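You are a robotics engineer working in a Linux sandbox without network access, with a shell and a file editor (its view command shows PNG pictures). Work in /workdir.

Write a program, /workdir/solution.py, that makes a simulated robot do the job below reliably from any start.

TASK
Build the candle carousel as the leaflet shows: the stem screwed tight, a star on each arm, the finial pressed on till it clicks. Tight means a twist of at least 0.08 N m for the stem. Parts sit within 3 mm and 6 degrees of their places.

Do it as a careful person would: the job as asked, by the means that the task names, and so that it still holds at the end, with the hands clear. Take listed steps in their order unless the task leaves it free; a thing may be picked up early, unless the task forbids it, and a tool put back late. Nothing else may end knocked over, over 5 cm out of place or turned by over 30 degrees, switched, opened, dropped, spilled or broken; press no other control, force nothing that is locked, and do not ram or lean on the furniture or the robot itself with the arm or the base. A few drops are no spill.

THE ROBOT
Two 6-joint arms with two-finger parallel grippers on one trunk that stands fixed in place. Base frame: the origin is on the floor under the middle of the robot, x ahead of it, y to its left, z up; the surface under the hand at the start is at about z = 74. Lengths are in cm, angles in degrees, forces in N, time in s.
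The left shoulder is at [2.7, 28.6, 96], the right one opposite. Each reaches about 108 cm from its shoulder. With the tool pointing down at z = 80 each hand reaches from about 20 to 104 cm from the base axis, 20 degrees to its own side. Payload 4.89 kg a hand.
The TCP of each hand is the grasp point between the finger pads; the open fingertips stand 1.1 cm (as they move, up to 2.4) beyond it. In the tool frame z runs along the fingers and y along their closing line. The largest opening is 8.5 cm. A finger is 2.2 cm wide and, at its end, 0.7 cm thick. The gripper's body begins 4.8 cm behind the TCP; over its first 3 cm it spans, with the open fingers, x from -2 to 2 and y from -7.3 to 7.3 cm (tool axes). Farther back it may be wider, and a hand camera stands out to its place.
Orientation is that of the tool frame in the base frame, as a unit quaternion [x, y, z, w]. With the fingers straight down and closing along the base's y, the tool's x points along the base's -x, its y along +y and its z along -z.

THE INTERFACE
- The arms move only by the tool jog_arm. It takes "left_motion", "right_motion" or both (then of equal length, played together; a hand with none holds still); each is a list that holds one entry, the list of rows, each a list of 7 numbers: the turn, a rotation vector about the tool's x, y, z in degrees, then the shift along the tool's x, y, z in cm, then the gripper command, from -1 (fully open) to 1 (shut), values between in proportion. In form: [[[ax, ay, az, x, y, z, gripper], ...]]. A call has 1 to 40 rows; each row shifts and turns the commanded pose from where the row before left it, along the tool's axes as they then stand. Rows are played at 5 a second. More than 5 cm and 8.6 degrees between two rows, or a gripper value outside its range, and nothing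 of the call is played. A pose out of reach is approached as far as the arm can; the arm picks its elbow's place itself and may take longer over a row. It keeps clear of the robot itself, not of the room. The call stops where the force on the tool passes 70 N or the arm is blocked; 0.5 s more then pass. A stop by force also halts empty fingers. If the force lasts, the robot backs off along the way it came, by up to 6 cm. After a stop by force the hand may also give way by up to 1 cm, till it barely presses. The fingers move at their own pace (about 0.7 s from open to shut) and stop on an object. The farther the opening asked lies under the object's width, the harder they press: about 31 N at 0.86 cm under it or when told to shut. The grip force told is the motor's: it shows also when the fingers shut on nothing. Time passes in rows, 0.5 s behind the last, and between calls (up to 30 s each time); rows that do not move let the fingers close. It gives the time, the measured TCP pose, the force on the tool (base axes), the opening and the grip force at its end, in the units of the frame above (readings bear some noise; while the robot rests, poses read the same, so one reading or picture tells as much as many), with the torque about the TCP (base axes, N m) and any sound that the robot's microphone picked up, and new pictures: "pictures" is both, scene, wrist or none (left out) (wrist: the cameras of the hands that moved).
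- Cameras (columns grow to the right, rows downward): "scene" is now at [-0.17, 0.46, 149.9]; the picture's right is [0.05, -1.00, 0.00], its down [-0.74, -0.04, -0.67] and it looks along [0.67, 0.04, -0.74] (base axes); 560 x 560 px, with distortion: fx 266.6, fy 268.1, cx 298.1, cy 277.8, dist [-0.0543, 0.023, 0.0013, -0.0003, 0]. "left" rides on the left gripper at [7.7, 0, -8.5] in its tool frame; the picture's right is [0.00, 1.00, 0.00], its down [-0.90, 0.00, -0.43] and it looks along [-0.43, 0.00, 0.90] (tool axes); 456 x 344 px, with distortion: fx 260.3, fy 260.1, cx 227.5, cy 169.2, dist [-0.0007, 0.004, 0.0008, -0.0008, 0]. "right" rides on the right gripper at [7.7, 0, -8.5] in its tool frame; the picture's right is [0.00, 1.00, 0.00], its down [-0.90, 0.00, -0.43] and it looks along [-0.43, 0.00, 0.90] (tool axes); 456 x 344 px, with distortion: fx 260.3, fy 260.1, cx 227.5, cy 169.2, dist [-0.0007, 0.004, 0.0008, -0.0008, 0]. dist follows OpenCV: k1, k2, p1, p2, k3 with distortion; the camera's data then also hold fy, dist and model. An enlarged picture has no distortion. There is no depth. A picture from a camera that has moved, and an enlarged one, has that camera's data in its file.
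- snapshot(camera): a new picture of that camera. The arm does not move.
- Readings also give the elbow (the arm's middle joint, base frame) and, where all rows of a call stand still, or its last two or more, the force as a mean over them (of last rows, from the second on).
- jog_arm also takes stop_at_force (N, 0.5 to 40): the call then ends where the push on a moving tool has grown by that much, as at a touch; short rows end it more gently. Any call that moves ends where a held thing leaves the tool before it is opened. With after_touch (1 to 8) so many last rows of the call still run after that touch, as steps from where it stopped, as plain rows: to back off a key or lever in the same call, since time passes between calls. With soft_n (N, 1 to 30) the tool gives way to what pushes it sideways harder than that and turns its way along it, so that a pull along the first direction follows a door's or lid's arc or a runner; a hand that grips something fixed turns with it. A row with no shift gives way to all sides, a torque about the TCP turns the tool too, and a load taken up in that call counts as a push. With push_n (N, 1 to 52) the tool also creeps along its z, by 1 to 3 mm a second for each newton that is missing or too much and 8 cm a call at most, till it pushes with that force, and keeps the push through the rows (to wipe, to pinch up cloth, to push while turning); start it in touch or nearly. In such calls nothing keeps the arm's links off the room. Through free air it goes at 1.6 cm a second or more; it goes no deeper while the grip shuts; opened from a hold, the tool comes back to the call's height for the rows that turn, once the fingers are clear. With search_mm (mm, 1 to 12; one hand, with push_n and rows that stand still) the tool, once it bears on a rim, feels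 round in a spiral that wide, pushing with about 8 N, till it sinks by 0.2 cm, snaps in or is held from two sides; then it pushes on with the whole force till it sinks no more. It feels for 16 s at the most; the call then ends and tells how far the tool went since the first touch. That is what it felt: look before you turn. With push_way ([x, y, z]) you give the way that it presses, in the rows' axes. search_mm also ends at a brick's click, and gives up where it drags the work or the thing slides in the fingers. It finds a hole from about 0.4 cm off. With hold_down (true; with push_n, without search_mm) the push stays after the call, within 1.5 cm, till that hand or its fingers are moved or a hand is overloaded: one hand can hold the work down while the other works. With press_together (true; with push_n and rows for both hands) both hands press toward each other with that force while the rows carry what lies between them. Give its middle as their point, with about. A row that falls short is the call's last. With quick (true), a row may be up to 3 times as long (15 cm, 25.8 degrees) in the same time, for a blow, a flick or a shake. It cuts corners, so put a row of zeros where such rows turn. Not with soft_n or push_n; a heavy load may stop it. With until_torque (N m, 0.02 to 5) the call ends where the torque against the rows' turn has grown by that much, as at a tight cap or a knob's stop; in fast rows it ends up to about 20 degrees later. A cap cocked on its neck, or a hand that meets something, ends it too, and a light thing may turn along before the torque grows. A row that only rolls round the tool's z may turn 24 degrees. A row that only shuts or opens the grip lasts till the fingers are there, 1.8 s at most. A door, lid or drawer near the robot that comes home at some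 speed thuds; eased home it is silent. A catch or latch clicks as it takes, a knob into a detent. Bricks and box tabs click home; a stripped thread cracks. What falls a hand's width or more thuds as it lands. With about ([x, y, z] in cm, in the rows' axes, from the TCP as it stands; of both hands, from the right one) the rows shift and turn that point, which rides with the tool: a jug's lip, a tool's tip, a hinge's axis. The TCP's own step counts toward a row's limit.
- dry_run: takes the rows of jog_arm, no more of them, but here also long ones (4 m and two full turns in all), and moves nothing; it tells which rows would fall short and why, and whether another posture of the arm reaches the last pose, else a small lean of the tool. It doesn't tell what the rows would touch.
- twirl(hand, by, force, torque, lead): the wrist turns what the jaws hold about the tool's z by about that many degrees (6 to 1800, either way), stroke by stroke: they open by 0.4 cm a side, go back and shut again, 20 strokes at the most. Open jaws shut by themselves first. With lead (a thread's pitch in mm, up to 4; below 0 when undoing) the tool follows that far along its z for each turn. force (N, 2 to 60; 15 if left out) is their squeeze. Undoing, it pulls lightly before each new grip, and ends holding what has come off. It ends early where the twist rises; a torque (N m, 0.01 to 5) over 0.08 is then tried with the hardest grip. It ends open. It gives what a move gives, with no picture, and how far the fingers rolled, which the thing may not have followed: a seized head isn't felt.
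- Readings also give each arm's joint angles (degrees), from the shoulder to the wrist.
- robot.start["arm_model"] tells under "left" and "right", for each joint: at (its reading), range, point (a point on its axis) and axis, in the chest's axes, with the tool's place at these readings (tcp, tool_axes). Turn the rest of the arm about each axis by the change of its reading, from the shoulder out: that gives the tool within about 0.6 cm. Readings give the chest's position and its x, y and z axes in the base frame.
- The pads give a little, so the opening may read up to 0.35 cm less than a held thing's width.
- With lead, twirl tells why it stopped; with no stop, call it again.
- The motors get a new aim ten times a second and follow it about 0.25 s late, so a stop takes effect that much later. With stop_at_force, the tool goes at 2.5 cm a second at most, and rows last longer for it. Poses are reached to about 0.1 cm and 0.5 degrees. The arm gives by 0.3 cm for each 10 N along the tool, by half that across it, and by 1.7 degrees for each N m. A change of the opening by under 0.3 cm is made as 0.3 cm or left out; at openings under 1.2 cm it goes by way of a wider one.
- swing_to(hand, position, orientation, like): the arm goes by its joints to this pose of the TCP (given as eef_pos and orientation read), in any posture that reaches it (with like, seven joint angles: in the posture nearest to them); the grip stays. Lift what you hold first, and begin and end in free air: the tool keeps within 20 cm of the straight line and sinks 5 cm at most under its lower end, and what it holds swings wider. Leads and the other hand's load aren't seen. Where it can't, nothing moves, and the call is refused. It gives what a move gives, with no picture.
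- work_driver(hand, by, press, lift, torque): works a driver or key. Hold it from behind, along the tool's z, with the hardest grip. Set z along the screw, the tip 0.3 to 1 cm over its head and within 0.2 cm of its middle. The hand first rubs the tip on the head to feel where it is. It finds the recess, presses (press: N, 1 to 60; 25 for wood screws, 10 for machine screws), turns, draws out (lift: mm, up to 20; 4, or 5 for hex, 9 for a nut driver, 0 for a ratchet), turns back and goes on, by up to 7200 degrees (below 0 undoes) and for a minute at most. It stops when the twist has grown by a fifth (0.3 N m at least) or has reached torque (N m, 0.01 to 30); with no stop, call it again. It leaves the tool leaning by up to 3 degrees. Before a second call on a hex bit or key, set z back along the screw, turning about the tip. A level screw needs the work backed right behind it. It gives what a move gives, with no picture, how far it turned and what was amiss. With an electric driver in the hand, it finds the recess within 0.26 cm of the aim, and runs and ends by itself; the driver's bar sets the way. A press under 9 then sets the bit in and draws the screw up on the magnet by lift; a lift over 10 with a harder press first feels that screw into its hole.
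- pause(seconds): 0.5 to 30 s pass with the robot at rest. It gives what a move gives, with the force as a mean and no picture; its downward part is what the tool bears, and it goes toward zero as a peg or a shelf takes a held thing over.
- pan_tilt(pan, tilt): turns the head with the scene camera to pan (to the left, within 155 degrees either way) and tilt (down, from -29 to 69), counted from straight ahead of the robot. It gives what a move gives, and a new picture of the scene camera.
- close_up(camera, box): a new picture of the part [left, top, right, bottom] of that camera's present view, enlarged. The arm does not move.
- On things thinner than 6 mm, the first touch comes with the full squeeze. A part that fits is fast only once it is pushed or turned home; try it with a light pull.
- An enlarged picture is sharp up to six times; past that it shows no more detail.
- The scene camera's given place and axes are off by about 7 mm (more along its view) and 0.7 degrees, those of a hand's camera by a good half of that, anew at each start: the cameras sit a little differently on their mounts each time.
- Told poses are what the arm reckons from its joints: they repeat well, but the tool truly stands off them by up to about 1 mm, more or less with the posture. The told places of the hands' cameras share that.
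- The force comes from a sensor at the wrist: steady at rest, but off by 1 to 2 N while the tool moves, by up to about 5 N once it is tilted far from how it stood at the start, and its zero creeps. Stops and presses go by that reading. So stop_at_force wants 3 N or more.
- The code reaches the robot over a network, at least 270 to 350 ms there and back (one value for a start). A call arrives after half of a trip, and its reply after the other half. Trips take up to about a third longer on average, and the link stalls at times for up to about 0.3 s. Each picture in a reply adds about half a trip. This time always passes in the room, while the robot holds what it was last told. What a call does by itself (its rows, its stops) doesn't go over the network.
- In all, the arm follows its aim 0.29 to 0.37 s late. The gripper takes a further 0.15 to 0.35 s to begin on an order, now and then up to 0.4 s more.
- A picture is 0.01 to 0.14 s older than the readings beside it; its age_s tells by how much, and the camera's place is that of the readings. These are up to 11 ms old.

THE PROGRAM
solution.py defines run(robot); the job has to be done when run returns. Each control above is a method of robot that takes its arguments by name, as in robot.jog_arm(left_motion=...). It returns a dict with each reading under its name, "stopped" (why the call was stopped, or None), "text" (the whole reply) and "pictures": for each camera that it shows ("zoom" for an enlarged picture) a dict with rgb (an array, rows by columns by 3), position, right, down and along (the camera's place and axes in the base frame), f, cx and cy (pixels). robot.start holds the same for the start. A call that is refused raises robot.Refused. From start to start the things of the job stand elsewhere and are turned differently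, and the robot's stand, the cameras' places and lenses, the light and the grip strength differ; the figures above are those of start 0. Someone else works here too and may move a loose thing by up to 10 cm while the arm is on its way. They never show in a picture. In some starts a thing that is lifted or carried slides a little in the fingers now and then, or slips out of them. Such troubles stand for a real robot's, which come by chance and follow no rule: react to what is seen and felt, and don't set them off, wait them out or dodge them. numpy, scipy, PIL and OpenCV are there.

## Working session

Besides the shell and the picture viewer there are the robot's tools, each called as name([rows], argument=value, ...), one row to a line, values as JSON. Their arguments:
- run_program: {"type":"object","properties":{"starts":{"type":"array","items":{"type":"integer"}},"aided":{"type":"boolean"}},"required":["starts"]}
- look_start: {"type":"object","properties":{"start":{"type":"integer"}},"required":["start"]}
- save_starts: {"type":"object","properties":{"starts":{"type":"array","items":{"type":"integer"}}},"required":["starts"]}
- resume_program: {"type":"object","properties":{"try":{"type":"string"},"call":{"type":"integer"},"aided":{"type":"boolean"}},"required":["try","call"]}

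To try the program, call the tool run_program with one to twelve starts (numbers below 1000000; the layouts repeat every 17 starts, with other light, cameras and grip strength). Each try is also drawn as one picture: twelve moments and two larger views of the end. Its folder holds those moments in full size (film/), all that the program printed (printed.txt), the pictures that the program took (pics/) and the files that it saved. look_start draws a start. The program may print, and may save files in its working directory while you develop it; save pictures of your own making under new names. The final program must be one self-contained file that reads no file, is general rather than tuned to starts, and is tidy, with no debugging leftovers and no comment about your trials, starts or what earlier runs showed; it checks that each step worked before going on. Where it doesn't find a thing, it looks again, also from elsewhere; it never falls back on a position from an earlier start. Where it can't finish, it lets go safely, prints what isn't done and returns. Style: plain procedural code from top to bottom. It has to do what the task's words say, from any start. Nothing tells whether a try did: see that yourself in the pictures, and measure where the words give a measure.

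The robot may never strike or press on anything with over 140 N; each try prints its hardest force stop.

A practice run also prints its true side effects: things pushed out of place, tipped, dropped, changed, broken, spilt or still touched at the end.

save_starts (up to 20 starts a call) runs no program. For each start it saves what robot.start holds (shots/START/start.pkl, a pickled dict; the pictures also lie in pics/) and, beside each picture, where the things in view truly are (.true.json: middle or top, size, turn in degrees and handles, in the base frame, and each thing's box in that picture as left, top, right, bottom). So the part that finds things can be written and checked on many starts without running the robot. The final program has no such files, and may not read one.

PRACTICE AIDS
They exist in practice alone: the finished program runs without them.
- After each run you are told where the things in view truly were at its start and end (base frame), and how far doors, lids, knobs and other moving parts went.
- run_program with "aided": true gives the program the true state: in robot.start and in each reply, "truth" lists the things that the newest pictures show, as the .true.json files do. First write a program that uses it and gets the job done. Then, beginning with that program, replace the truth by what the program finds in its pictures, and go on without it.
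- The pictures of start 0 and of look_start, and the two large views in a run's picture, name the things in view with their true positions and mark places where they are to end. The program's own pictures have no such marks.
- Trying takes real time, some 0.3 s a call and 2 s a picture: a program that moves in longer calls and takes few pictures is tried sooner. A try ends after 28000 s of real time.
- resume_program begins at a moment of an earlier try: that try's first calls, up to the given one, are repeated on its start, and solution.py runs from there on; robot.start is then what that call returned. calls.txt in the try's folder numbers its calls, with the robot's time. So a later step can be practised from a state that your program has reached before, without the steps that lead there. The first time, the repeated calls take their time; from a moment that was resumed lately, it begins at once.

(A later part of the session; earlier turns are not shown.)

```bash
cd /workdir && cat src/60_look.py src/65_stray.py
```

```text
# ---------------------------------------------------------------- looking with the hand cameras

LOOKS_ALONG = np.array([-0.43, 0.0, 0.903])
NOMINAL_MOUNT = frame((7.7, 0, -8.5), np.column_stack([(0, 1, 0), (-0.903, 0, -0.43), LOOKS_ALONG]))
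SEEN, PLAINLY_SEEN = 0.35, 0.48


def finger_boxes(gap):
    """Boxes in the tool frame that enclose the fingers."""
    tip, half = fingertip(gap), gap / 2
    finger = [((-1.1, half + 0.04, tip - 3.8), (1.12, half + 0.7, tip + 0.02)),
              ((-0.9, half + 0.6, tip - 4.0), (0.9, half + 1.7, tip - 0.8)),
              ((-2.0, half + 0.04, -12.0), (2.0, half + 3.2, tip - 3.8))]
    return [np.multiply(box, [1, side, 1]) for box in finger for side in (-1, 1)]


def close_up(hand, camera, points, margin):
    """An enlarged view of some points, with a margin round them, from a hand's camera at this pose."""
    wide = STATE["robot"].start["pictures"][hand]
    size = np.array(wide["rgb"].shape[1::-1])
    pixels = project({"camera": camera, "f": wide["f"], "middle": np.array([wide["cx"], wide["cy"]])}, points)
    pad = margin * wide["f"] / norm(np.mean(points, axis=0) - camera[:3, 3])
    low, high = np.clip(pixels.min(axis=0) - pad, 0, size), np.clip(pixels.max(axis=0) + pad, 0, size)
    half = size / 2 * max(1 / 6, *((high - low) / size))
    middle = np.clip((low + high) / 2, half, size - half)
    box = [float(edge) for edge in np.round([*(middle - half), *(middle + half)], 1)]
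    return make_view(call("close_up", camera=hand, box=box)["pictures"]["zoom"], camera)


def calibrate(hand):
    """Find how a camera really sits on its hand, from where it sees the open finger pads."""
    pads = [pad_shape(opening(hand), side) for side in (-1, 1)]
    wide = make_view(call("snapshot", camera=hand)["pictures"][hand], NOMINAL_MOUNT)
    slack = [1, 1, 1, 0.5, 0.5, 0.5]
    guesses = [frame(depth * LOOKS_ALONG) for depth in spread(1.5, 0.15)]
    rough, _ = match(join(*pads), wide, guesses, 1.6, slack, np.eye(4), tries=6)
    pairs = [(pad, close_up(hand, NOMINAL_MOUNT, carry(rough, pad["points"]), 0.3)) for pad in pads]
    fits = [refine(pairs, frame(rough[:3, 3] + depth * LOOKS_ALONG), np.eye(4), slack) for depth in spread(0.12, 0.06)]
    scores = [min(support(pad, fit, view) for pad, view in pairs) for fit in fits]
    STATE["mount"][hand] = inv(fits[np.argmax(scores)]) @ NOMINAL_MOUNT
    return max(scores) > 0.45


def look(hand, points, margin):
    """An enlarged view of some points that knows what the fingers hide."""
    view = close_up(hand, tool(hand) @ STATE["mount"][hand], points, margin)
    view["boxes"] = [(tool(hand), finger_boxes(opening(hand)))]
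    return view


def viewpoint(hand, place, distance, swing=0, also=()):
    """A pose in reach and in free air from which the hand's camera looks at a place."""
    drums = obstacles(also=also)
    for farther, aside, back, lean in product((0, 12), spread(40, 20), range(0, 12, 3), (10, 20, 30, 40)):
        axes = tool_axes(bearing_to(hand, place) + swing + aside, lean)
        pose = frame(place - axes @ (NOMINAL_MOUNT[:3, 3] + (distance + farther + back) * LOOKS_ALONG), axes)
        if in_reach(hand, pose) and clearance(pose, body(hand, pose), drums) > 1.5:
            return pose
    raise Setback(f"the {hand} hand cannot get a view of the place")


def face(hand, place, distance=17):
    """Bring a hand's camera to bear on a place, unless the hand is over it already."""
    if is_steep(tool(hand)) or flat_distance(tool(hand)[:3, 3], place) > 6:
        travel(hand, viewpoint(hand, place, distance))


def overlook(hand):
    view = make_view(call("snapshot", camera=hand)["pictures"][hand], tool(hand) @ STATE["mount"][hand])
    return {**view, "colours": colours(view), "charts": {}}


def survey(views):
    """Spot the things on the table in the views of both hands."""
    built, allowed = [kind for kind, _ in STATE["built"]], table_top(views)
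    STATE["loose"] = []
    for kind, count, yaws in (("stand", 1, range(90, 270, 4)), ("base", 1, [0]), ("tea light", 3, [0]),
                              ("fan", 1, [0]), ("stem", 1, [0]), ("crown", 1, range(0, 120, 6)), ("finial", 1, [0])):
        for _ in range(count - built.count(kind)):
            pose = spot(views, patterns()[kind], yaws, allowed)
            if pose is None:
                break
            found = [(kind, pose)] if kind != "stand" else board(pose, 22) + [
                (name, pose @ frame((0, y, 0))) for name in ("post", "star") for y in (7, 0, -7)]
            for name, place in found:
                STATE["loose"].append((name, shifted(place, PARTS[name]["rest"] * UP)))
                paint_out(views, extent(*STATE["loose"][-1]))
            for name, place in carousel() if kind == "base" else ():
                paint_out(views, extent(name, place) + pose[:3, 3] - STATE["base"][:3, 3])
    ends = [pose[:3, 3] for kind, pose in STATE["loose"] if kind in ("stem", "fan")]
    if len(ends) == 2 and abs(flat_distance(*ends) - 22) < 2:
        STATE["peg board"] = board(upright([*np.mean(ends, axis=0)[:2], TABLE], azimuth(ends[1] - ends[0]) + 90), 27)


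def overview():
    """Park both hands and take their views of the table."""
    for hand in HANDS:
        park(hand)
    return [overlook(hand) for hand in HANDS]


def begin_step():
    """Survey the table, and keep the views to tell later what has changed."""
    STATE.update({"views before": overview(), "taken": [], "falls": [], "left at": None})
    survey(STATE["views before"])


def sightings(hand, kind):
    """Where things of a kind have been spotted. When these are used up, look again, also from elsewhere."""
    for lookout in [None] + lookouts(hand):
        if lookout is not None:
            travel(hand, lookout, OPEN)
            survey([overlook(either) for either in HANDS])
        yield from [pose for name, pose in STATE["loose"] if name == kind]


def forget(pose):
    STATE["loose"] = [thing for thing in STATE["loose"] if thing[1] is not pose]


def screens(hand, kind, pose):
    """The solids that may hide a part: those of the carousel and of the hand's load, but not its own."""
    things = carousel()
    if STATE["held"][hand]:
        things.append((STATE["held"][hand][0], tool(hand) @ STATE["held"][hand][1]))
    things = [thing for thing in things if thing[0] != kind or norm(thing[1][:3, 3] - pose[:3, 3]) > 1.5]
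    return [(place, PARTS[name]["shape"]["solids"] + PARTS[name].get("shade", [])) for name, place in things]


def look_at(hand, kind, pose, margin):
    """An enlarged view of a part that knows what hides it."""
    return {**look(hand, extent(kind, pose), margin), "screens": screens(hand, kind, pose)}


def slack_of(kind, pose, tilt):
    """How far a measured part may be off the guess, in upright axes."""
    if is_lying(pose):
        return [2, 2, 0.15, tilt, tilt, 5]
    return [2, 2, 0.15, tilt, tilt, 5 if PARTS[kind]["period"] else 0]


def sight(hand, kind, guess, reach, spin=0.0, tilt=0.3, least=SEEN):
    """Measure a part that is within reach of a guess, spun and tilted by up to so much; None if it isn't there."""
    yaws = spread(spin if is_lying(guess) else min(spin, PARTS[kind]["period"] / 2), 4)
    view = look_at(hand, kind, guess, reach + (1.0 if kind == "star" else 0.4))
    away = heading(azimuth(guess[:3, 3] - view["camera"][:3, 3]))
    guesses = [moved(guess @ frame(axes=turn([0, tip, 0])), frame(guess[:3, 3]), [*step * away, 0, 0, yaw])
               for yaw in yaws for step in spread(reach, 0.6) for tip in spread(tilt if kind == "star" else 0, 2)]
    pose, score = match(PARTS[kind]["shape"], view, guesses, reach, slack_of(kind, guess, tilt))
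    return pose if score > least else None


def measure_load(hand):
    """Measure how the part lies in the fingers now, since it may have slid; returns its pose."""
    kind, held = STATE["held"][hand]
    part, pose = PARTS[kind], tool(hand) @ held
    view = look_at(hand, kind, pose, 0.9)
    about = upright((part["low"] + 0.6) * UP, azimuth(held[1, :3]) - 90)
    guesses = [moved(pose, pose @ about, [0, 0, -drop, 0, tip, yaw])
               for tip in spread(20, 4) for yaw in spread(12 if part["period"] else 0, 4) for drop in (0, 0.4)]
    slack = np.array([1, 0.05, 1, 1, 10, 4 if part["period"] else 0])
    fit = match(part["shape"], view, guesses, 0.9, slack, about)
    if kind in ("stem", "star", "finial"):
        # One camera tells the distance of a slim part poorly, so that is kept unless another fits clearly better.
        ray = carry(inv(pose @ about), view["camera"][:3, 3])
        slack[2 if abs(ray[2]) > 1.4 * abs(ray[0]) else 0] = 0.003
        kept = match(part["shape"], view, guesses, 0.9, slack, about)
        fit = fit if fit[1] > kept[1] + 0.1 else kept
    if fit[1] < SEEN:
        raise Setback(f"the {kind} can't be made out in the fingers")
    STATE["held"][hand] = (kind, inv(tool(hand)) @ fit[0])
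    return fit[0]


def seat_of(kind):
    """Where a part that has been put on sits, in the frame of the base; None before that."""
    return next((seat for name, seat in STATE["built"] if name == kind), None)


def note_seat(kind, seat):
    """Note where a part on the base sits now; the stars go round with the crown."""
    change, riders = seat @ inv(seat_of(kind)), ("crown", "star") if kind == "crown" else (kind,)
    STATE["built"] = [(name, change @ old if name in riders else old) for name, old in STATE["built"]]


def measure_base(hand):
    """Measure the base again, together with the stem once that is tight; tells whether it is still there."""
    pose = sight(hand, "base", STATE["base"], 0.6, spin=4, tilt=0.1)
    if pose is None:
        return False
    STATE["base"] = pose
    if STATE["tight"]:
        stem = pose @ seat_of("stem")
        stem = refine([(PARTS["stem"]["shape"], look_at(hand, "stem", stem, 0.6))], stem, stem,
                      [0.02, 0.02, 0.02, 0.2, 0.2, 0], reaches=(3, 2, 1.2, 1.2))
        STATE["base"] = stem @ inv(seat_of("stem"))
    return True


def measure_crown(hand):
    """Measure the crown on the stem, where it spins and rocks freely; tells whether it is still there."""
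    pose = sight(hand, "crown", STATE["base"] @ seat_of("crown"), 0.5, spin=60, tilt=3)
    if pose is not None:
        note_seat("crown", inv(STATE["base"]) @ pose)
    return pose is not None


def find_base(hand):
    """Find the base, wherever it has been moved to."""
    yaw = 0 if STATE["base"] is None else yaw_of(STATE["base"])
    for guess in sightings(hand, "base"):
        forget(guess)
        STATE["base"] = upright(guess[:3, 3], yaw)
        travel(hand, viewpoint(hand, guess[:3, 3], 24))
        pose = sight(hand, "base", STATE["base"], 1.8, spin=60, tilt=0.1)
        if pose is not None:
            STATE["base"] = pose
            return
    raise Setback("the base was not found")


# ---------------------------------------------------------------- finding parts that got away


def table_room(also_free=False):
    """For each cell how far the bare table reached all round it at the start of the step."""
    free = bare_table(STATE["views before"]) | also_free
    return CELL * cv2.distanceTransform(free.astype(np.uint8), cv2.DIST_L2, 5)


def changed_places(views):
    """The places where these views differ from those at the start of the step, the plainest first."""
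    total, near = np.zeros(CHART.shape[:2], np.float32), np.ones((3, 3), np.uint8)
    cells = np.dstack([CHART, np.full(total.shape, TABLE + 0.8)])
    for before, now in zip(STATE["views before"], views):
        old, new = (np.log(sample(cv2.GaussianBlur(view["rgb"], (0, 0), 1.0), project(view, cells)) + 8)
                    for view in (before, now))
        old, new = (colour - 0.6 * colour.mean(axis=2, keepdims=True) for colour in (old, new))
        change = norm(np.maximum(0, np.maximum(new - cv2.dilate(old, near), cv2.erode(old, near) - new)), axis=2)
        unexplained = np.pad(np.ones(np.subtract(now["rgb"].shape[:2], 8), np.float32), 4)
        for kind, pose in STATE["taken"] + [thing for thing in carousel() if thing[0] != "base"]:
            blank(unexplained, project(now, extent(kind, pose)))
        total = np.maximum(total, change * sample(unexplained, project(now, cells)))
    total, places = cv2.GaussianBlur(np.clip(total - 0.04, 0, 0.3), (0, 0), 2.5) * (cells[..., 0] < 103), []
    while len(places) < 5 and total.max() > 0.01:
        place = cells[np.unravel_index(np.argmax(total), total.shape)]
        total[norm(cells - place, axis=2) < 4.5] = 0
        places.append(place)
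    return places


def resting_poses(kind, place):
    """Poses in which a part may rest on the table with its middle over a place."""
    shape, period, poses = PARTS[kind]["shape"], PARTS[kind]["period"], []
    for tip in PARTS[kind]["lies"]:
        yaws = range(0, 360, 10 if period else 5) if tip else [0]
        for yaw, roll in product(yaws, range(0, period or 1, 30 if tip else 8)):
            axes = turn([0, 0, yaw]) @ turn([0, tip, 0]) @ turn([0, 0, roll])
            lowest = (shape["points"] @ axes[2]).min()
            poses.append(frame([*(place - axes @ shape["middle"])[:2], TABLE - lowest], axes))
    return poses


def recognise(shape, view, poses, reach):
    """The best fit of a shape that lies about as in one of many poses, and its support."""
    ray = carry(poses[0], shape["middle"]) - view["camera"][:3, 3]
    ray /= norm(ray)
    searched, turns = {**view, "searched": True}, np.vstack([np.zeros(3), np.eye(3), -np.eye(3)])
    depths = np.linspace(-2.4, 0.9, np.clip(1200 // len(poses), 3, 10))
    guesses, likely = [shifted(pose, depth * ray) for pose in poses for depth in depths], []
    for angle, slide in ((12, reach), (8, 1.0), (5, 1.0), (3, 1.0)):
        slides = sorted(((*best_slide(shape, guess, searched, slide), guess) for guess in guesses), key=first)
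        poses = [shifted(guess, shift) for _, shift, guess in slides[-2 * angle:]]
        guesses = [moved(pose, frame(carry(pose, shape["middle"])), [*depth * angle * ray, *angle * way])
                   for pose in poses for way in turns for depth in (0, -0.08, 0.08)]
        likely += poses
    fits = [match(shape, either, likely[::-1], reach / 2, [2, 2, 2, 6, 6, 5], tries=12)[0] for either in (view, searched)]
    pose = max(fits, key=lambda fit: support(shape, fit, view) + 3 * support(shape, fit, searched))
    return pose, support(shape, pose, view)


def search_place(hand, kind, place):
    """Look at a place from two sides for a part that lies there anyhow; returns its pose or None."""
    shape, reach = PARTS[kind]["shape"], 5.0 if kind in ("stem", "crown", "fan") else 3.0
    travel(hand, viewpoint(hand, place, 14 + 2 * reach), OPEN)
    poses = resting_poses(kind, place)
    view = {**look(hand, np.vstack([extent(kind, pose) for pose in poses]), reach),
            "screens": screens(hand, kind, poses[0])}
    pose, score = recognise(shape, view, poses, reach)
    if score < SEEN or any(name == kind and norm((inv(other) @ pose)[:3, 3]) < 1.5 for name, other in carousel()):
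        return None
    views, fits, slack = [], [pose], [1, 1, 1, 4, 4, 5]
    for swing in (-35, 35):
        also = [(kind, fits[-1])]
        travel(hand, viewpoint(hand, middle_of(kind, fits[-1]), 12 + reach, swing, also), also=also)
        views.append(look_at(hand, kind, fits[-1], reach / 2))
        fits.append(match(shape, views[-1], fits[-1:], reach / 2, slack)[0])
    for view in views:
        fits.append(match(shape, view, fits[-1:], 1.0, slack)[0])
    pose = triangulate(shape, views, fits[-2:])
    together = min(support(shape, pose, view) for view in views)
    apart = min(support(shape, fit, view) for fit, view in zip(fits[-2:], views))
    return pose if together > SEEN or apart > PLAINLY_SEEN else None


def hands_for(kind, place):
    """The hands that can work at a place, first the one that is better placed for a part there."""
    hands = sorted(HANDS, key=lambda hand: -SIDE[hand] * place[1] - 16 * (hand == PARTS[kind]["hand"]))
    return [hand for hand in hands if SIDE[hand] * place[1] > -20]


def retrieve(kind, goal):
    """Look for a part that has got away: on its seat, where it was taken, and wherever the table has changed."""
    last, places = STATE["left at"], changed_places(overview())
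    if last is not None:
        places.append(np.array([*last[:2, 3], TABLE + 0.8]))
        for guess in [goal] + [pose for _, pose in STATE["taken"][-1:]]:
            if flat_distance(guess[:3, 3], last[:3, 3]) < 6:
                hand = hands_for(kind, guess[:3, 3])[0]
                swing = wrap(yaw_of(guess) + 180 - bearing_to(hand, guess[:3, 3])) if kind == "star" else 0
                travel(hand, viewpoint(hand, middle_of(kind, guess), 17, np.clip(swing, -120, 120)))
                pose = sight(hand, kind, guess, 1.0, spin=180, tilt=4, least=PLAINLY_SEEN)
                if pose is not None:
                    return pose
    for place in places:
        with suppress(Setback):
            pose = search_place(hands_for(kind, place)[0], kind, place)
            if pose is not None:
                return pose
    return None
```

```bash
cd /workdir && cat src/70_handle.py
```

```text
# ---------------------------------------------------------------- taking and placing parts

SPARE = 1.5


def grip_pose(width, low, yaw, lean, beyond=None):
    """The tool's pose when it grips the z axis of a frame, with the pads' lowest corner at the height low.

    The pads are centred on that axis, or end at the distance beyond past it."""
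    sine, cosine = abs(np.sin(np.radians(lean))), np.cos(np.radians(lean))
    ahead = 1.2 * sine * cosine if beyond is None else beyond - 0.6 + 0.6 * sine - 0.5 * cosine
    tip = np.sign(lean) * ahead * heading(yaw) + (low + 0.6 - 0.6 * cosine + 0.7 * sine) * UP
    axes = tool_axes(yaw, lean)
    return frame(tip - fingertip(width) * axes[:, 2], axes)


def grasps(kind, pose, leans):
    """The grips on a part in its own frame, each with a cost. One that lies is taken from its top's side."""
    width, low = PARTS[kind]["width"], PARTS[kind]["low"]
    if not is_lying(pose):
        yaws = range(160, 201, 10) if kind == "star" else range(0, 360, 15)
        return [(rank / 4, grip_pose(width, low, yaw, lean)) for rank, lean in enumerate(leans) for yaw in yaws]
    downward = azimuth(-pose[2, :3])
    return [(abs(lean - 55) / 20 - beyond, grip_pose(width, low, downward + 90 - 90 * side, side * lean, beyond))
            for lean in range(25, 81, 5) for side in (1, -1) for beyond in (0.8, 0.65, 0.5, 0.35)]


def surroundings(kind, pose):
    """The obstacles round a part, and last the level that it rests on."""
    drums = obstacles(middle_of(kind, pose))
    if is_lying(pose):
        drums[-1, 3] = max(TABLE, extent(kind, pose)[:, 2].min() - 0.05)
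    return drums


def strain(hand, grip, width, rise, drums):
    """How awkward a tool pose is; infinite if the hand has no room there, or no reach to rise from it."""
    if not (in_reach(hand, grip) and in_reach(hand, shifted(grip, rise * UP))):
        return np.inf
    under = drums[:, 3] < carry(grip, (0, 0, fingertip(width + SPARE)))[2]
    room = clearance(grip, hand_body(width + SPARE), drums[~under])
    if room < 0.05 or clearance(grip, hand_body(width), drums[under]) < 0.1:
        return np.inf
    if clearance(grip, arm_body(hand, grip), drums) < 1:
        return np.inf
    misses = sum(norm((grip - missed)[:3] * [4, 4, 4, 1]) < 3 for missed in STATE["missed grips"])
    return abs(attitude(hand, grip)[3]) / 90 + 2 * max(0, 1.5 - room) + 2 * misses


def part_strain(hand, kind, grip, drums):
    return strain(hand, grip, PARTS[kind]["width"], max(headroom(kind), PARTS[kind]["entry"]) + 3.5, drums)


def turn_off(kind, pose, goal):
    """By how much a part is turned away from how it should face."""
    return wrap(yaw_of(pose) - yaw_of(goal), PARTS[kind].get("pitch", 360)) if PARTS[kind]["period"] else 0.0


def seatings(kind, goal):
    """The poses in which a part can be put on at its goal. If need be, a star goes on facing sideways."""
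    return [spun(goal, yaw) for yaw in (spread(105, 15) if kind == "star" else range(0, 360, PARTS[kind]["pitch"]))]


def easiest(hand, kind, places, grasp):
    """The least strain of a grip at any of these turns of one place, and that turn's index."""
    drums, offs = obstacles(places[0][:3, 3]), [abs(turn_off(kind, place, places[0])) for place in places]
    return min((part_strain(hand, kind, place @ grasp, drums) + (5 + off / 90 if off > 1 else 0), index)
               for index, (place, off) in enumerate(zip(places, offs)))


def choose_grasp(hand, kind, pose, places=(), leans=(15, 20, 10, 25, 5, 30, 0, 35)):
    """The grip that suits a part both where it is and at one of the places where it is to go, or None."""
    drums, best = surroundings(kind, pose), (np.inf, None)
    options = [(cost + part_strain(hand, kind, pose @ grasp, drums), grasp) for cost, grasp in grasps(kind, pose, leans)]
    for cost, grasp in sorted(options, key=first):
        if cost < best[0]:
            best = min(best, (cost + (easiest(hand, kind, places, grasp)[0] if places else 0), grasp), key=first)
    return best[1]


def choose_hand(kind, pose, goal):
    """The hand that can take a part to its goal, and its grip; None for both if neither can."""
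    for hand in hands_for(kind, middle_of(kind, pose)):
        grasp = choose_grasp(hand, kind, pose, seatings(kind, goal))
        if grasp is not None:
            return hand, grasp
    return None, None


def find(kind):
    """Go over a part that waits to be used and measure it; returns its pose or None."""
    for guess in sightings(PARTS[kind]["hand"], kind):
        for hand in hands_for(kind, middle_of(kind, guess)):
            grasp = choose_grasp(hand, kind, guess)
            if grasp is not None:
                travel(hand, shifted(guess @ grasp, (headroom(kind) + 3.5) * UP), PARTS[kind]["width"] + SPARE)
                pose = sight(hand, kind, guess, 1.4, spin=60 if kind == "fan" else 16)
                forget(guess)
                if pose is not None:
                    return pose
                break
    return None


def locate(kind, goal):
    """The pose of the next part of a kind. One that has just got away goes first."""
    pose = None if STATE["left at"] is None else retrieve(kind, goal)
    if pose is None:
        pose = find(kind)
    if pose is None and STATE["left at"] is None:
        pose = retrieve(kind, goal)
    if pose is None:
        raise Setback(f"the {kind} was not found")
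    return pose


def take_hold(hand, kind, pose, grasp, width=None):
    """Bring the fingers round a part, see that it is still there, and close them on it."""
    width, STATE["left at"] = width or PARTS[kind]["width"], pose
    if grasp is None:
        raise Setback(f"no grip on the {kind} is in reach")
    travel(hand, shifted(pose @ grasp, headroom(kind) * UP), width + SPARE, also=[(kind, pose)])
    seen = sight(hand, kind, pose, 0.6, spin=4) if move(hand, pose @ grasp, 0.5, stop_at_force=5) else None
    if seen is not None:
        if is_lying(pose):
            seen[2, 3] = max(seen[2, 3], pose[2, 3] - 0.05)
        home_in(hand, seen @ grasp, (0, 0, fingertip(width)), 0.08)
        held = inv(tool(hand)) @ seen
        set_fingers(hand, 0)
        if -0.45 < opening(hand) - width < 0.3:
            STATE["held"][hand], STATE["gripped"][hand] = (kind, held), opening(hand)
            return
        set_fingers(hand, width + SPARE)
    STATE["missed grips"].append(pose @ grasp)
    lift(hand, headroom(kind) + 2)
    raise Setback(f"the {kind} was not where the fingers came down")


def any_grip(hand, kind, pose):
    """The easiest grip from above on a lying part, and the width that it spans."""
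    drums, options = surroundings(kind, pose), [(np.inf, None, None)]
    for point, yaw, width, drawback in SPANS.get(kind, ()):
        span = upright(carry(pose, point), azimuth(pose[:3, 2]) + yaw)
        depths = [depth for depth in (span[2, 3] - drums[-1, 3] - 0.2, 0.5, 0.3) if depth > 0.2]
        for depth, flip, lean, aside in product(depths, (0, 180), spread(45, 15), spread(0.7, 0.7)):
            grip = span @ frame((aside, 0, 0)) @ grip_pose(width, -depth, flip, lean)
            cost = drawback + abs(lean) / 45 + abs(aside) - 2 * min(depth, 0.7)
            options.append((cost + strain(hand, grip, width, 5, drums), inv(pose) @ grip, width))
    return min(options, key=first)[1:]


def lay_out(kind, pose, goal):
    """Move a part that lies awkwardly to a free place, turned so that it can be taken; returns its new pose."""
    middle, drums, free = middle_of(kind, pose), obstacles(), CHART[::5, ::5][table_room()[::5, ::5] > 5]
    balls, drop = np.pad(PARTS[kind]["shape"]["points"], ((0, 0), (0, 1))), TABLE - extent(kind, pose)[:, 2].min()
    for hand in hands_for(kind, middle):
        grasp, width = any_grip(hand, kind, pose)
        places = [] if grasp is None else sorted(free, key=lambda place: flat_distance(place, (70, 22 * SIDE[hand])))
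        for place, yaw in product(places[:60], spread(180, 45)):
            there = moved(pose, frame(middle), [*(place - middle[:2]), drop, 0, 0, yaw])
            if (clearance(there, balls, drums[:-1]) > 3 and in_reach(hand, there @ grasp)
                    and choose_grasp(hand, kind, there, seatings(kind, goal)) is not None):
                take_hold(hand, kind, pose, grasp, width)
                travel(hand, shifted(there @ grasp, 1.6 * UP))
                let_go(hand, set_down=True)
                return search_place(hand, kind, middle_of(kind, there))
    # Others of its kind go first then, which makes room.
    STATE["left at"] = None
    STATE["loose"].append((kind, pose))
    raise Setback(f"no grip on the {kind} is in reach")


def pick_up(kind, pose, goal):
    """Take a part with a hand and a grip that suit its goal, and draw it off what it rests on."""
    hand, grasp = choose_hand(kind, pose, goal)
    if hand is None and is_lying(pose):
        pose = lay_out(kind, pose, goal)
        if pose is None:
            raise Setback(f"the {kind} did not stay where it was laid")
        hand, grasp = choose_hand(kind, pose, goal)
    take_hold(hand, kind, pose, grasp)
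    STATE["taken"].append((kind, pose))
    height = extent(kind, pose)[:, 2].min() - TABLE
    lift(hand, 1.7 if height < 0.6 else 2.6 if height < 6 else PARTS[kind]["entry"] + 1, 0.6)
    if kind == "star" and not is_lying(pose):
        move(hand, shifted(tool(hand), 3 * pose[:3, 0]), 1.5)


def is_seated(kind, pose, goal):
    """Whether a part is at its goal, leaving its turn about the upright aside."""
    aside, below, above = {"star": (0.45, 0.6, 0.45), "tea light": (0.25, 0.3, 0.42)}.get(kind, (0.25, 0.3, 0.3))
    return (flat_distance(pose[:3, 3], goal[:3, 3]) < aside and -below < pose[2, 3] - goal[2, 3] < above
            and tilt_of(pose) < (7 if kind == "star" else 5.5))


def turn_back(hand, place, off):
    """Undo a turn of the held part about the upright through a place, as far as the wrist can, and let go."""
    poses = []
    for angle in np.linspace(0, off, 3 + int(abs(off) / 3))[1:] if abs(off) > 1.5 else ():
        turned = moved(tool(hand), frame(place), [0, 0, 0, 0, 0, -angle])
        if abs(attitude(hand, turned)[3]) > 170:
            break
        poses.append(turned)
    follow(hand, poses)
    let_go(hand)


def leave_facing(hand, goal):
    """Turn the held part on its pin till it faces as its goal does, and let go."""
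    kind, held = STATE["held"][hand]
    pose = tool(hand) @ held
    turn_back(hand, pose[:3, 3], turn_off(kind, pose, goal))


def measure_seat(hand, over):
    """From about over a seat, measure what the held part is to go onto; tells whether that is still there."""
    kind, poses = STATE["held"][hand][0], [over]
    if kind == "star":
        poses = [shifted(over @ frame((0, side, 0)), 1.5 * UP) for side in (-4.5, 4.5, -3, 3)]
    poses = [pose for pose in poses if in_reach(hand, pose) and not is_steep(pose)]
    if poses:
        travel(hand, min(poses[:2], key=lambda pose: norm(pose[:3, 3] - tool(hand)[:3, 3])))
    else:
        travel(hand, viewpoint(hand, carry(STATE["base"], (11.6 if kind == "star" else 3) * UP), 20))
    return measure_crown(hand) if kind == "star" else measure_base(hand)


def slide_on(hand, goal):
    """Lower the held part, a little harder if it binds on the way; tells whether that ended at a touch."""
    kind, held = STATE["held"][hand]
    entry, beyond = PARTS[kind]["entry"], 0.7 if kind == "star" else 0.4
    touched = lower(hand, [(0.8, 0.13), (entry - 0.7, 0.35), (min(entry - 0.4, 0.3) + beyond, 0.1)])
    for force in (6, 9):
        height = (tool(hand) @ held)[2, 3] - goal[2, 3]
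        if 0.25 < height < entry - 0.7:
            touched = lower(hand, [(height - 0.3, 0.25), (0.3 + beyond, 0.1)], force)
    return touched


def put_on(hand, seat):
    """Put the held part on its seat and let go. If it catches, try a little to each side."""
    kind = STATE["held"][hand][0]
    entry = PARTS[kind]["entry"]
    for nudge in ((0, 0), (-0.1, 0), (0.1, 0), (0, 0.1), (0, -0.1), (0, 0), (-0.24, 0), (0.24, 0)):
        grasp = inv(STATE["held"][hand][1])
        cost, index = easiest(hand, kind, seatings(kind, seat()), grasp)
        if cost == np.inf:
            raise Setback(f"the seat of the {kind} is out of reach")
        if not measure_seat(hand, shifted(seatings(kind, seat())[index], (entry + 3.5) * UP) @ grasp):
            find_base(hand)
            continue
        goal = seatings(kind, seat())[index]
        if is_steep(goal @ grasp):
            travel(hand, shifted(goal, (entry + 5) * UP) @ grasp)
        measure_load(hand)
        held = STATE["held"][hand][1]
        start = shifted(goal @ inv(held), [0, 0, entry + 0.4])
        start = shifted(start, turn([0, 0, azimuth(start[:3, 1]) + 90]) @ [*nudge, 0])
        if kind == "star" or is_steep(start):
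            move(hand, shifted(start, 3.5 * UP), 1.5)
        if move(hand, start, 0.5, stop_at_force=5):
            home_in(hand, start, held[:3, 3], 0.03)
            touched = slide_on(hand, goal)
            if is_seated(kind, measure_load(hand), goal) and touched:
                leave_facing(hand, goal)
                return
        lift(hand, entry + 2, 1.0)
    raise Setback(f"the {kind} would not go on")


def true_up(hand, kind, seat):
    """See that a part sits on its seat and turn it there if it faces wrong; returns its pose."""
    facing = STATE["left at"] if kind == "star" else seat()
    for attempt in range(6):
        face(hand, middle_of(kind, seat()))
        if kind == "star":
            measure_crown(hand)
        goal = seat()
        pose = sight(hand, kind, upright(goal[:3, 3], yaw_of(facing)), 0.6, spin=24 if kind == "star" else 60, tilt=4)
        if pose is None or not is_seated(kind, pose, goal):
            raise Setback(f"the {kind} does not sit in its place")
        off = turn_off(kind, pose, goal)
        if abs(off) < 3 or attempt > 2 and abs(off) < 5:
            return pose
        places = [spun(pose, -share * off) for share in (1, 0.7, 0.4, 0.1)]
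        take_hold(hand, kind, pose, choose_grasp(hand, kind, pose, places))
        measure_load(hand)
        leave_facing(hand, goal)
        facing = STATE["left at"]
    raise Setback(f"the {kind} would not stay turned as it should")
```

```bash
cd /workdir && cat src/80_job.py; cat devlog.py; cat mk.sh; cat ed.py
```

```text
# ---------------------------------------------------------------- the steps of the leaflet

WORK_SPOT = np.array([71.0, -2.0])


def with_retries(step, *arguments):
    """Do a step; after a setback do it again."""
    for attempt in range(6):
        try:
            return step(*arguments)
        except Setback as trouble:
            print(f"Setback: {trouble}.")
            if attempt == 5:
                raise


def free_spot():
    """The place nearest to the work spot to which the base can be slid in a straight line."""
    start = STATE["base"][:2, 3]
    room = table_room(also_free=norm(CHART - start, axis=2) < 9.0)
    places = CHART[room > 8.3]
    for place in places[np.argsort(norm(places - WORK_SPOT, axis=1))]:
        cells = np.round((np.linspace(start, place, 30) - CHART[0, 0]) / CELL).astype(int)
        if room[cells[:, 0], cells[:, 1]].min() > 8.0:
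            return place
    return start


def bring_base():
    """Slide the base, by its stud, to where both hands can work on it from above."""
    hand = "right"
    begin_step()
    find_base(hand)
    start = STATE["base"]
    goal = upright([*free_spot(), start[2, 3]], yaw_of(start))
    if flat_distance(start[:3, 3], goal[:3, 3]) < 3:
        return
    take_hold(hand, "base", start, choose_grasp(hand, "base", start, [goal], leans=(20, 15, 25, 30, 35)))
    raised = shifted(tool(hand), 0.55 * UP)
    over = shifted(raised, goal[:3, 3] - start[:3, 3])
    follow(hand, way(hand, tool(hand), raised, 0.2) + way(hand, raised, over, 1.2)
           + way(hand, over, shifted(over, -0.55 * UP), 0.2))
    let_go(hand)
    STATE["base"] = upright([*STATE["left at"][:2, 3], start[2, 3]], yaw_of(start))
    pose = sight(hand, "base", STATE["base"], 1.0, spin=60, tilt=0.1)
    if pose is None or flat_distance(pose[:3, 3], goal[:3, 3]) > 3:
        raise Setback("the base did not come along")
    STATE["base"] = pose


def install(kind, seat):
    """Fetch a part, put it on and see that it sits; seat() tells where that is by the latest measure."""
    if not any(STATE["held"].values()):
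        STATE["left at"] = pose = locate(kind, seat())
        if not is_seated(kind, pose, seat()):
            pick_up(kind, pose, seat())
    hand = STATE["at work"]
    if STATE["held"][hand]:
        put_on(hand, seat)
    pose = true_up(hand, kind, seat)
    STATE["built"].append((kind, inv(STATE["base"]) @ (pose if PARTS[kind]["period"] else seat())))
    STATE["left at"] = None


def pin_seat(number):
    """The seat of a star, under the tip of a pin of the crown as that stands now."""
    pin = seat_of("crown") @ PINS[number]
    return STATE["base"] @ upright([*carry(pin, 1.2 * UP)[:2], 11.92], yaw_of(pin))


def crown_seat():
    return STATE["base"] @ upright(11.6 * UP, 60)


def fan_seat():
    return STATE["base"] @ upright(13.4 * UP, yaw_of(seat_of("crown")))


def screw_stem():
    hand = "left"
    face(hand, carry(STATE["base"], 6 * UP), 22)
    if not measure_base(hand):
        find_base(hand)
    stem = STATE["base"] @ seat_of("stem")
    take_hold(hand, "stem", stem, choose_grasp(hand, "stem", stem, leans=[0]))
    for _ in range(4):
        reason = call("twirl", hand=hand, by=1440, force=15, torque=0.15, lead=1.0)["stopped"]
        if reason:
            break
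    let_go(hand)
    if not reason or "torque asked for" not in reason:
        raise Setback("the stem did not tighten")
    note_seat("stem", frame(1.6 * UP))
    measure_base(hand)
    true_up(hand, "stem", lambda: STATE["base"] @ seat_of("stem"))
    STATE["tight"] = True


def crown_turn(hand):
    """Look at the crown; returns by how much it has spun from its place."""
    travel(hand, viewpoint(hand, crown_seat()[:3, 3], 17))
    if not measure_base(hand):
        find_base(hand)
    if not measure_crown(hand):
        raise Setback("the crown is not on the stem")
    return turn_off("crown", STATE["base"] @ seat_of("crown"), crown_seat())


def true_crown():
    """If the crown has spun, turn it back by the nearest star."""
    hand = "right"
    for _ in range(4):
        off = crown_turn(hand)
        if abs(off) < 3:
            return
        star = min((pose for kind, pose in carousel() if kind == "star"), key=lambda pose: pose[0, 3])
        take_hold(hand, "star", star, choose_grasp(hand, "star", star))
        turn_back(hand, STATE["base"][:3, 3], off)
    raise Setback("the crown would not stay turned as it should")


def refit(kind, seat):
    """See to the oldest part of a kind on the carousel anew, wherever it may be now."""
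    del STATE["built"][[name for name, _ in STATE["built"]].index(kind)]
    STATE["left at"] = seat()
    with_retries(install, kind, seat)


def go_over():
    """If a part fell by the carousel during this step, put right what it may have knocked."""
    if any(flat_distance(place, STATE["base"][:3, 3]) < 12 for place in STATE["falls"]):
        with_retries(crown_turn, "right")
        for number in range(3):
            refit("star", lambda: pin_seat(number))
        with_retries(true_crown)
        if seat_of("fan") is not None:
            refit("fan", fan_seat)


def press_finial():
    """Press the finial home with the shut fingertips."""
    hand = "right"
    for force in (22, 28, 34):
        face(hand, carry(STATE["base"], 12 * UP), 20)
        if not measure_base(hand):
            find_base(hand)
        tip = carry(STATE["base"] @ seat_of("finial"), 2.6 * UP)
        axes = tool_axes(bearing_to(hand, tip), 0)
        over = frame(tip + axes @ (0, 0.35, -fingertip(0) - 0.6), axes)
        travel(hand, shifted(over, 2 * UP), 0)
        home_in(hand, over, (0, 0, fingertip(0)), 0.08)
        lower(hand, [(0.5, 0.15), (0.5 + 0.04 * force, 0.08)], force)
        clicked = "snap" in STATE["reading"]["text"]
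        lift(hand, 4)
        if clicked:
            return
    raise Setback("the finial did not click")


def get_ready():
    for hand in HANDS:
        for lookout in lookouts(hand):
            travel(hand, lookout, OPEN)
            if calibrate(hand):
                break
        park(hand)


def place_base():
    with_retries(bring_base)


def place_tea_lights():
    begin_step()
    for cup in CUPS:
        with_retries(install, "tea light", lambda: STATE["base"] @ cup)
    if flat_distance(STATE["base"][:3, 3], WORK_SPOT) > 4:
        place_base()


def place_stem():
    begin_step()
    with_retries(install, "stem", lambda: STATE["base"] @ frame(1.9 * UP))
    with_retries(screw_stem)


def place_crown():
    begin_step()
    with_retries(install, "crown", crown_seat)


def hang_stars():
    begin_step()
    for number in range(3):
        with_retries(install, "star", lambda: pin_seat(number))
    go_over()
    with_retries(true_crown)


def place_fan():
    begin_step()
    with_retries(install, "fan", fan_seat)
    go_over()


def place_finial():
    begin_step()
    with_retries(install, "finial", lambda: STATE["base"] @ frame(16.0 * UP))
    with_retries(press_finial)
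    go_over()


def clear_hands():
    """Put back what the hands hold and take them out of the way."""
    for hand in HANDS:
        try:
            if STATE["held"][hand] and STATE["taken"]:
                travel(hand, shifted(STATE["taken"][-1][1], 3 * UP) @ inv(STATE["held"][hand][1]))
            if STATE["held"][hand]:
                let_go(hand, set_down=True)
            park(hand)
        except Setback as trouble:
            print(f"The {hand} hand stays where it is: {trouble}.")


def run(robot):
    STATE.clear()
    STATE.update({"robot": robot, "reading": robot.start, "asked": dict.fromkeys(HANDS, OPEN), "mount": {},
                  "held": dict.fromkeys(HANDS), "gripped": {}, "missed grips": [], "taken": [], "falls": [], "loose": [],
                  "at work": None, "peg board": [], "base": None, "built": [], "tight": False})
    steps = [("getting ready", get_ready), ("the base", place_base), ("the tea lights", place_tea_lights),
             ("the stem", place_stem), ("the crown", place_crown), ("the stars", hang_stars),
             ("the fan", place_fan), ("the finial", place_finial)]
    try:
        while steps:
            steps[0][1]()
            steps.pop(0)
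        print("The carousel is built.")
    except Setback:
        print("Not done:", ", ".join(name for name, _ in steps))
    clear_hands()


# ======== development wrapper
import pickle as _pk, time as _tm, traceback as _tb, sys as _sys
_REC=dict(calls=[],fits=[]); _LOG=[]
def _say(*a):
    _LOG.append(f"[{len(_REC['calls'])}|{STATE['reading'].get('time')}] "+' '.join(str(x) for x in a))
def _f(v,n=2): return '('+' '.join(f'{x:.{n}f}' for x in np.ravel(v))+')'
def _p(T): return 'None' if T is None else f"{_f(T[:3,3])} yaw {yaw_of(T):.1f} tilt {tilt_of(T):.1f}"
_call=call
def call(control,**a):
    r=_call(control,**a)
    _REC['calls'].append((control,a,r))
    ex=[l[:200] for l in r['text'].split('\n') if not l.startswith(('left_','right_','chest','head','time','left joints','right joints','taken','stopped in row'))]
    if control in('twirl','pause') or (control=='jog_arm' and (r['stopped'] or ex)):
        h=a.get('hand') or ('left' if 'left_motion' in a else 'right')
        _say('   ',control,h[0],_f(r[h+'_eef_pos']),'F',_f(r[h+'_wrist_force'],1),'gap',r[h+'_finger_gap'],(r['stopped'] or '')[:90],ex or '')
    return r
_match=match
def match(shape,view,guesses,reach,slack,about=None,tries=3):
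    t=_tm.time(); pose,score=_match(shape,view,guesses,reach,slack,about,tries)
    kind=next((k for k,p in PARTS.items() if p['shape'] is shape),'pads')
    _REC['fits'].append(dict(call=len(_REC['calls']),kind=kind,camera=view['camera'],boxes=view['boxes'],screens=view['screens'],guess=guesses[0],pose=pose,score=score,by=_sys._getframe(1).f_code.co_name))
    d=inv(guesses[0])@pose
    _say('  ',_sys._getframe(1).f_code.co_name,kind,f'{score:.2f}',_p(pose),'d',_f(pose[:3,3]-guesses[0][:3,3]),_f(turn_vector(d[:3,:3]),1),f'{_tm.time()-t:.1f}s')
    return pose,score
def _wrap(name,show):
    f0=globals()[name]
    def f(*a,**k):
        r=f0(*a,**k); _say(name,show(r,*a,**k)); return r
    globals()[name]=f
_wrap('survey',lambda r,v:' '.join(f"{k[:3]}{_f(p[:2,3],1)}" for k,p in STATE['loose'] if k not in('post','board')))
_wrap('changed_places',lambda r,v:' '.join(_f(p[:2],1) for p in r))
_wrap('search_place',lambda r,h,k,p:_p(r)+' '+h)
_wrap('calibrate',lambda r,h:f"{h} {r} {_f((inv(NOMINAL_MOUNT)@STATE['mount'][h])[:3,3])}")
_wrap('choose_grasp',lambda r,h,k,p,*a,**kw:f"{k} none" if r is None else f"{k} att {_f(attitude(h,p@r),0)} lean {np.degrees(np.arcsin(-r[2,0])):.0f}")
_wrap('any_grip',lambda r,h,k,p:'none' if r[0] is None else f"{k} att {_f(attitude(h,p@r[0]),0)} w {r[1]:.1f} at {_f(r[0][:3,3])}")
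_wrap('crown_turn',lambda r,h:f'{r:.1f}')
_wrap('refit',lambda r,k,s:k)
_wrap('lay_out',lambda r,*a:_p(r))
_wrap('choose_hand',lambda r,*a:r[0])
_wrap('home_in',lambda r,h,g,pt,w:f"miss {_f(carry(g,pt)-carry(tool(h),pt),3)}")
_wrap('is_seated',lambda r,k,p,g:f"{k} {r} d {_f(p[:3,3]-g[:3,3])} tilt {tilt_of(p):.1f} dyaw {wrap(yaw_of(p)-yaw_of(g)):.1f}")
_wrap('set_fingers',lambda r,h,g:f"{g:.1f} -> {opening(h)} F{_f(STATE['reading'][h+'_wrist_force'],1)}")
_DROP=dict(%s); _RNG=None; _ARM=[False]
_pick=pick_up
def pick_up(kind,pose,goal):
    _pick(kind,pose,goal)
    _ARM[0]=not is_lying(pose) and abs(pose[2,3]-TABLE-PARTS[kind]['rest'])<0.4 and _DROP.get(kind,0)>0 and _RNG.random()<(0.5 if kind in('star','tea light') else 1)
_play=play
def play(hand,poses,**o):
    if _sys._getframe(1).f_code.co_name=='make_way': _say('MAKE WAY',hand)
    return _play(hand,poses,**o)
_follow=follow
def follow(hand,poses,**o):
    if _ARM[0] and STATE['held'][hand] and _sys._getframe(1).f_code.co_name=='travel':
        _ARM[0]=False; kind=STATE['held'][hand][0]; _DROP[kind]-=1
        k=int(_RNG.integers(1,max(2,len(poses)-3)))
        if _RNG.random()<_DROP.get('near',0): k=max(1,len(poses)-int(_RNG.integers(1,9)))
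        w=STATE['gripped'][hand]; k0=k
        if k>20: _follow(hand,poses[:k-10]); poses=poses[k-10:]; k=10
        P=poses[:k+3]
        steps=[inv(a)@b for a,b in zip([tool(hand)]+P,P+P[-1:]*4)]
        rows=[[*map(float,turn_vector(s[:3,:3])),*map(float,s[:3,3]),1.0 if i<k-1 or i>k+3 else 1-2*(w+0.5)/OPEN] for i,s in enumerate(steps)]
        call('jog_arm',**{hand+'_motion':[rows]}); set_fingers(hand,0); _say('FORCED DROP',kind,k0,_p(tool(hand)))
        check_grip(hand); return False
    return _follow(hand,poses,**o)
_print=print
_retries=with_retries
def with_retries(step,*a):
    try: return _retries(step,*a)
    except Setback:
        if not _DROP or not a or a[0] not in('tea light','star','fan') or any(STATE['held'].values()): raise
        STATE['left at']=None; print('GAVE UP',a[0])
def print(*a): _say('PRINT',*a); (not _DROP or 'slipped' not in a[0]) and _print(f"t={STATE['reading'].get('time')}",*a)
_run=run
def run(robot):
    global _RNG
    t=_tm.time(); _REC['start']=robot.start; _RNG=np.random.default_rng(int(abs(robot.start['left_eef_pos'][0]*robot.start['right_eef_pos'][1])*100)+int(_tm.time())//600)
    try: _run(robot)
    except Exception: _say(_tb.format_exc()); _print(_tb.format_exc()[-500:])
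    _print(f'real {_tm.time()-t:.0f}s')
    if not hasattr(type(robot),'offline'):
        open('log.txt','w').write('\n'.join(_LOG)+'\n'); _pk.dump(_REC,open('rec.pkl','wb'))
#!/bin/sh
# dev build: sources + logging wrapper;  "./mk.sh final" leaves the wrapper out; "./mk.sh drop 'star=2,stem=1'" forces drops
cd /workdir
python3 -c "
import glob
open('solution.py','w').write('\n\n\n'.join(open(f).read().strip('\n') for f in sorted(glob.glob('src/*.py')))+'\n')"
if [ "$1" != final ]; then sed "s/_DROP=dict(%s)/_DROP=dict($2)/" devlog.py >> solution.py; fi; python3 -c "import solution"
def sub(f,a,b):
    f='/workdir/src/'+f if not f.startswith('/') else f
    s=open(f).read(); assert s.count(a)==1,(f,a[:60],s.count(a)); open(f,'w').write(s.replace(a,b))
def func(f,name,new):
    import re
    f='/workdir/src/'+f; s=open(f).read()
    m=re.search(r'^def '+name+r'\(.*?(?=^\S|\Z)',s,re.S|re.M) if False else re.search(r'^def '+name+r'\((?:.*\n)(?:(?:[ \t].*)?\n)*',s,re.M)
    assert m,name
    old=m.group(0); tail=old[len(old.rstrip('\n')):]
    open(f,'w').write(s[:m.start()]+(new.strip('\n')+tail if new.strip() else '')+s[m.end():])
```

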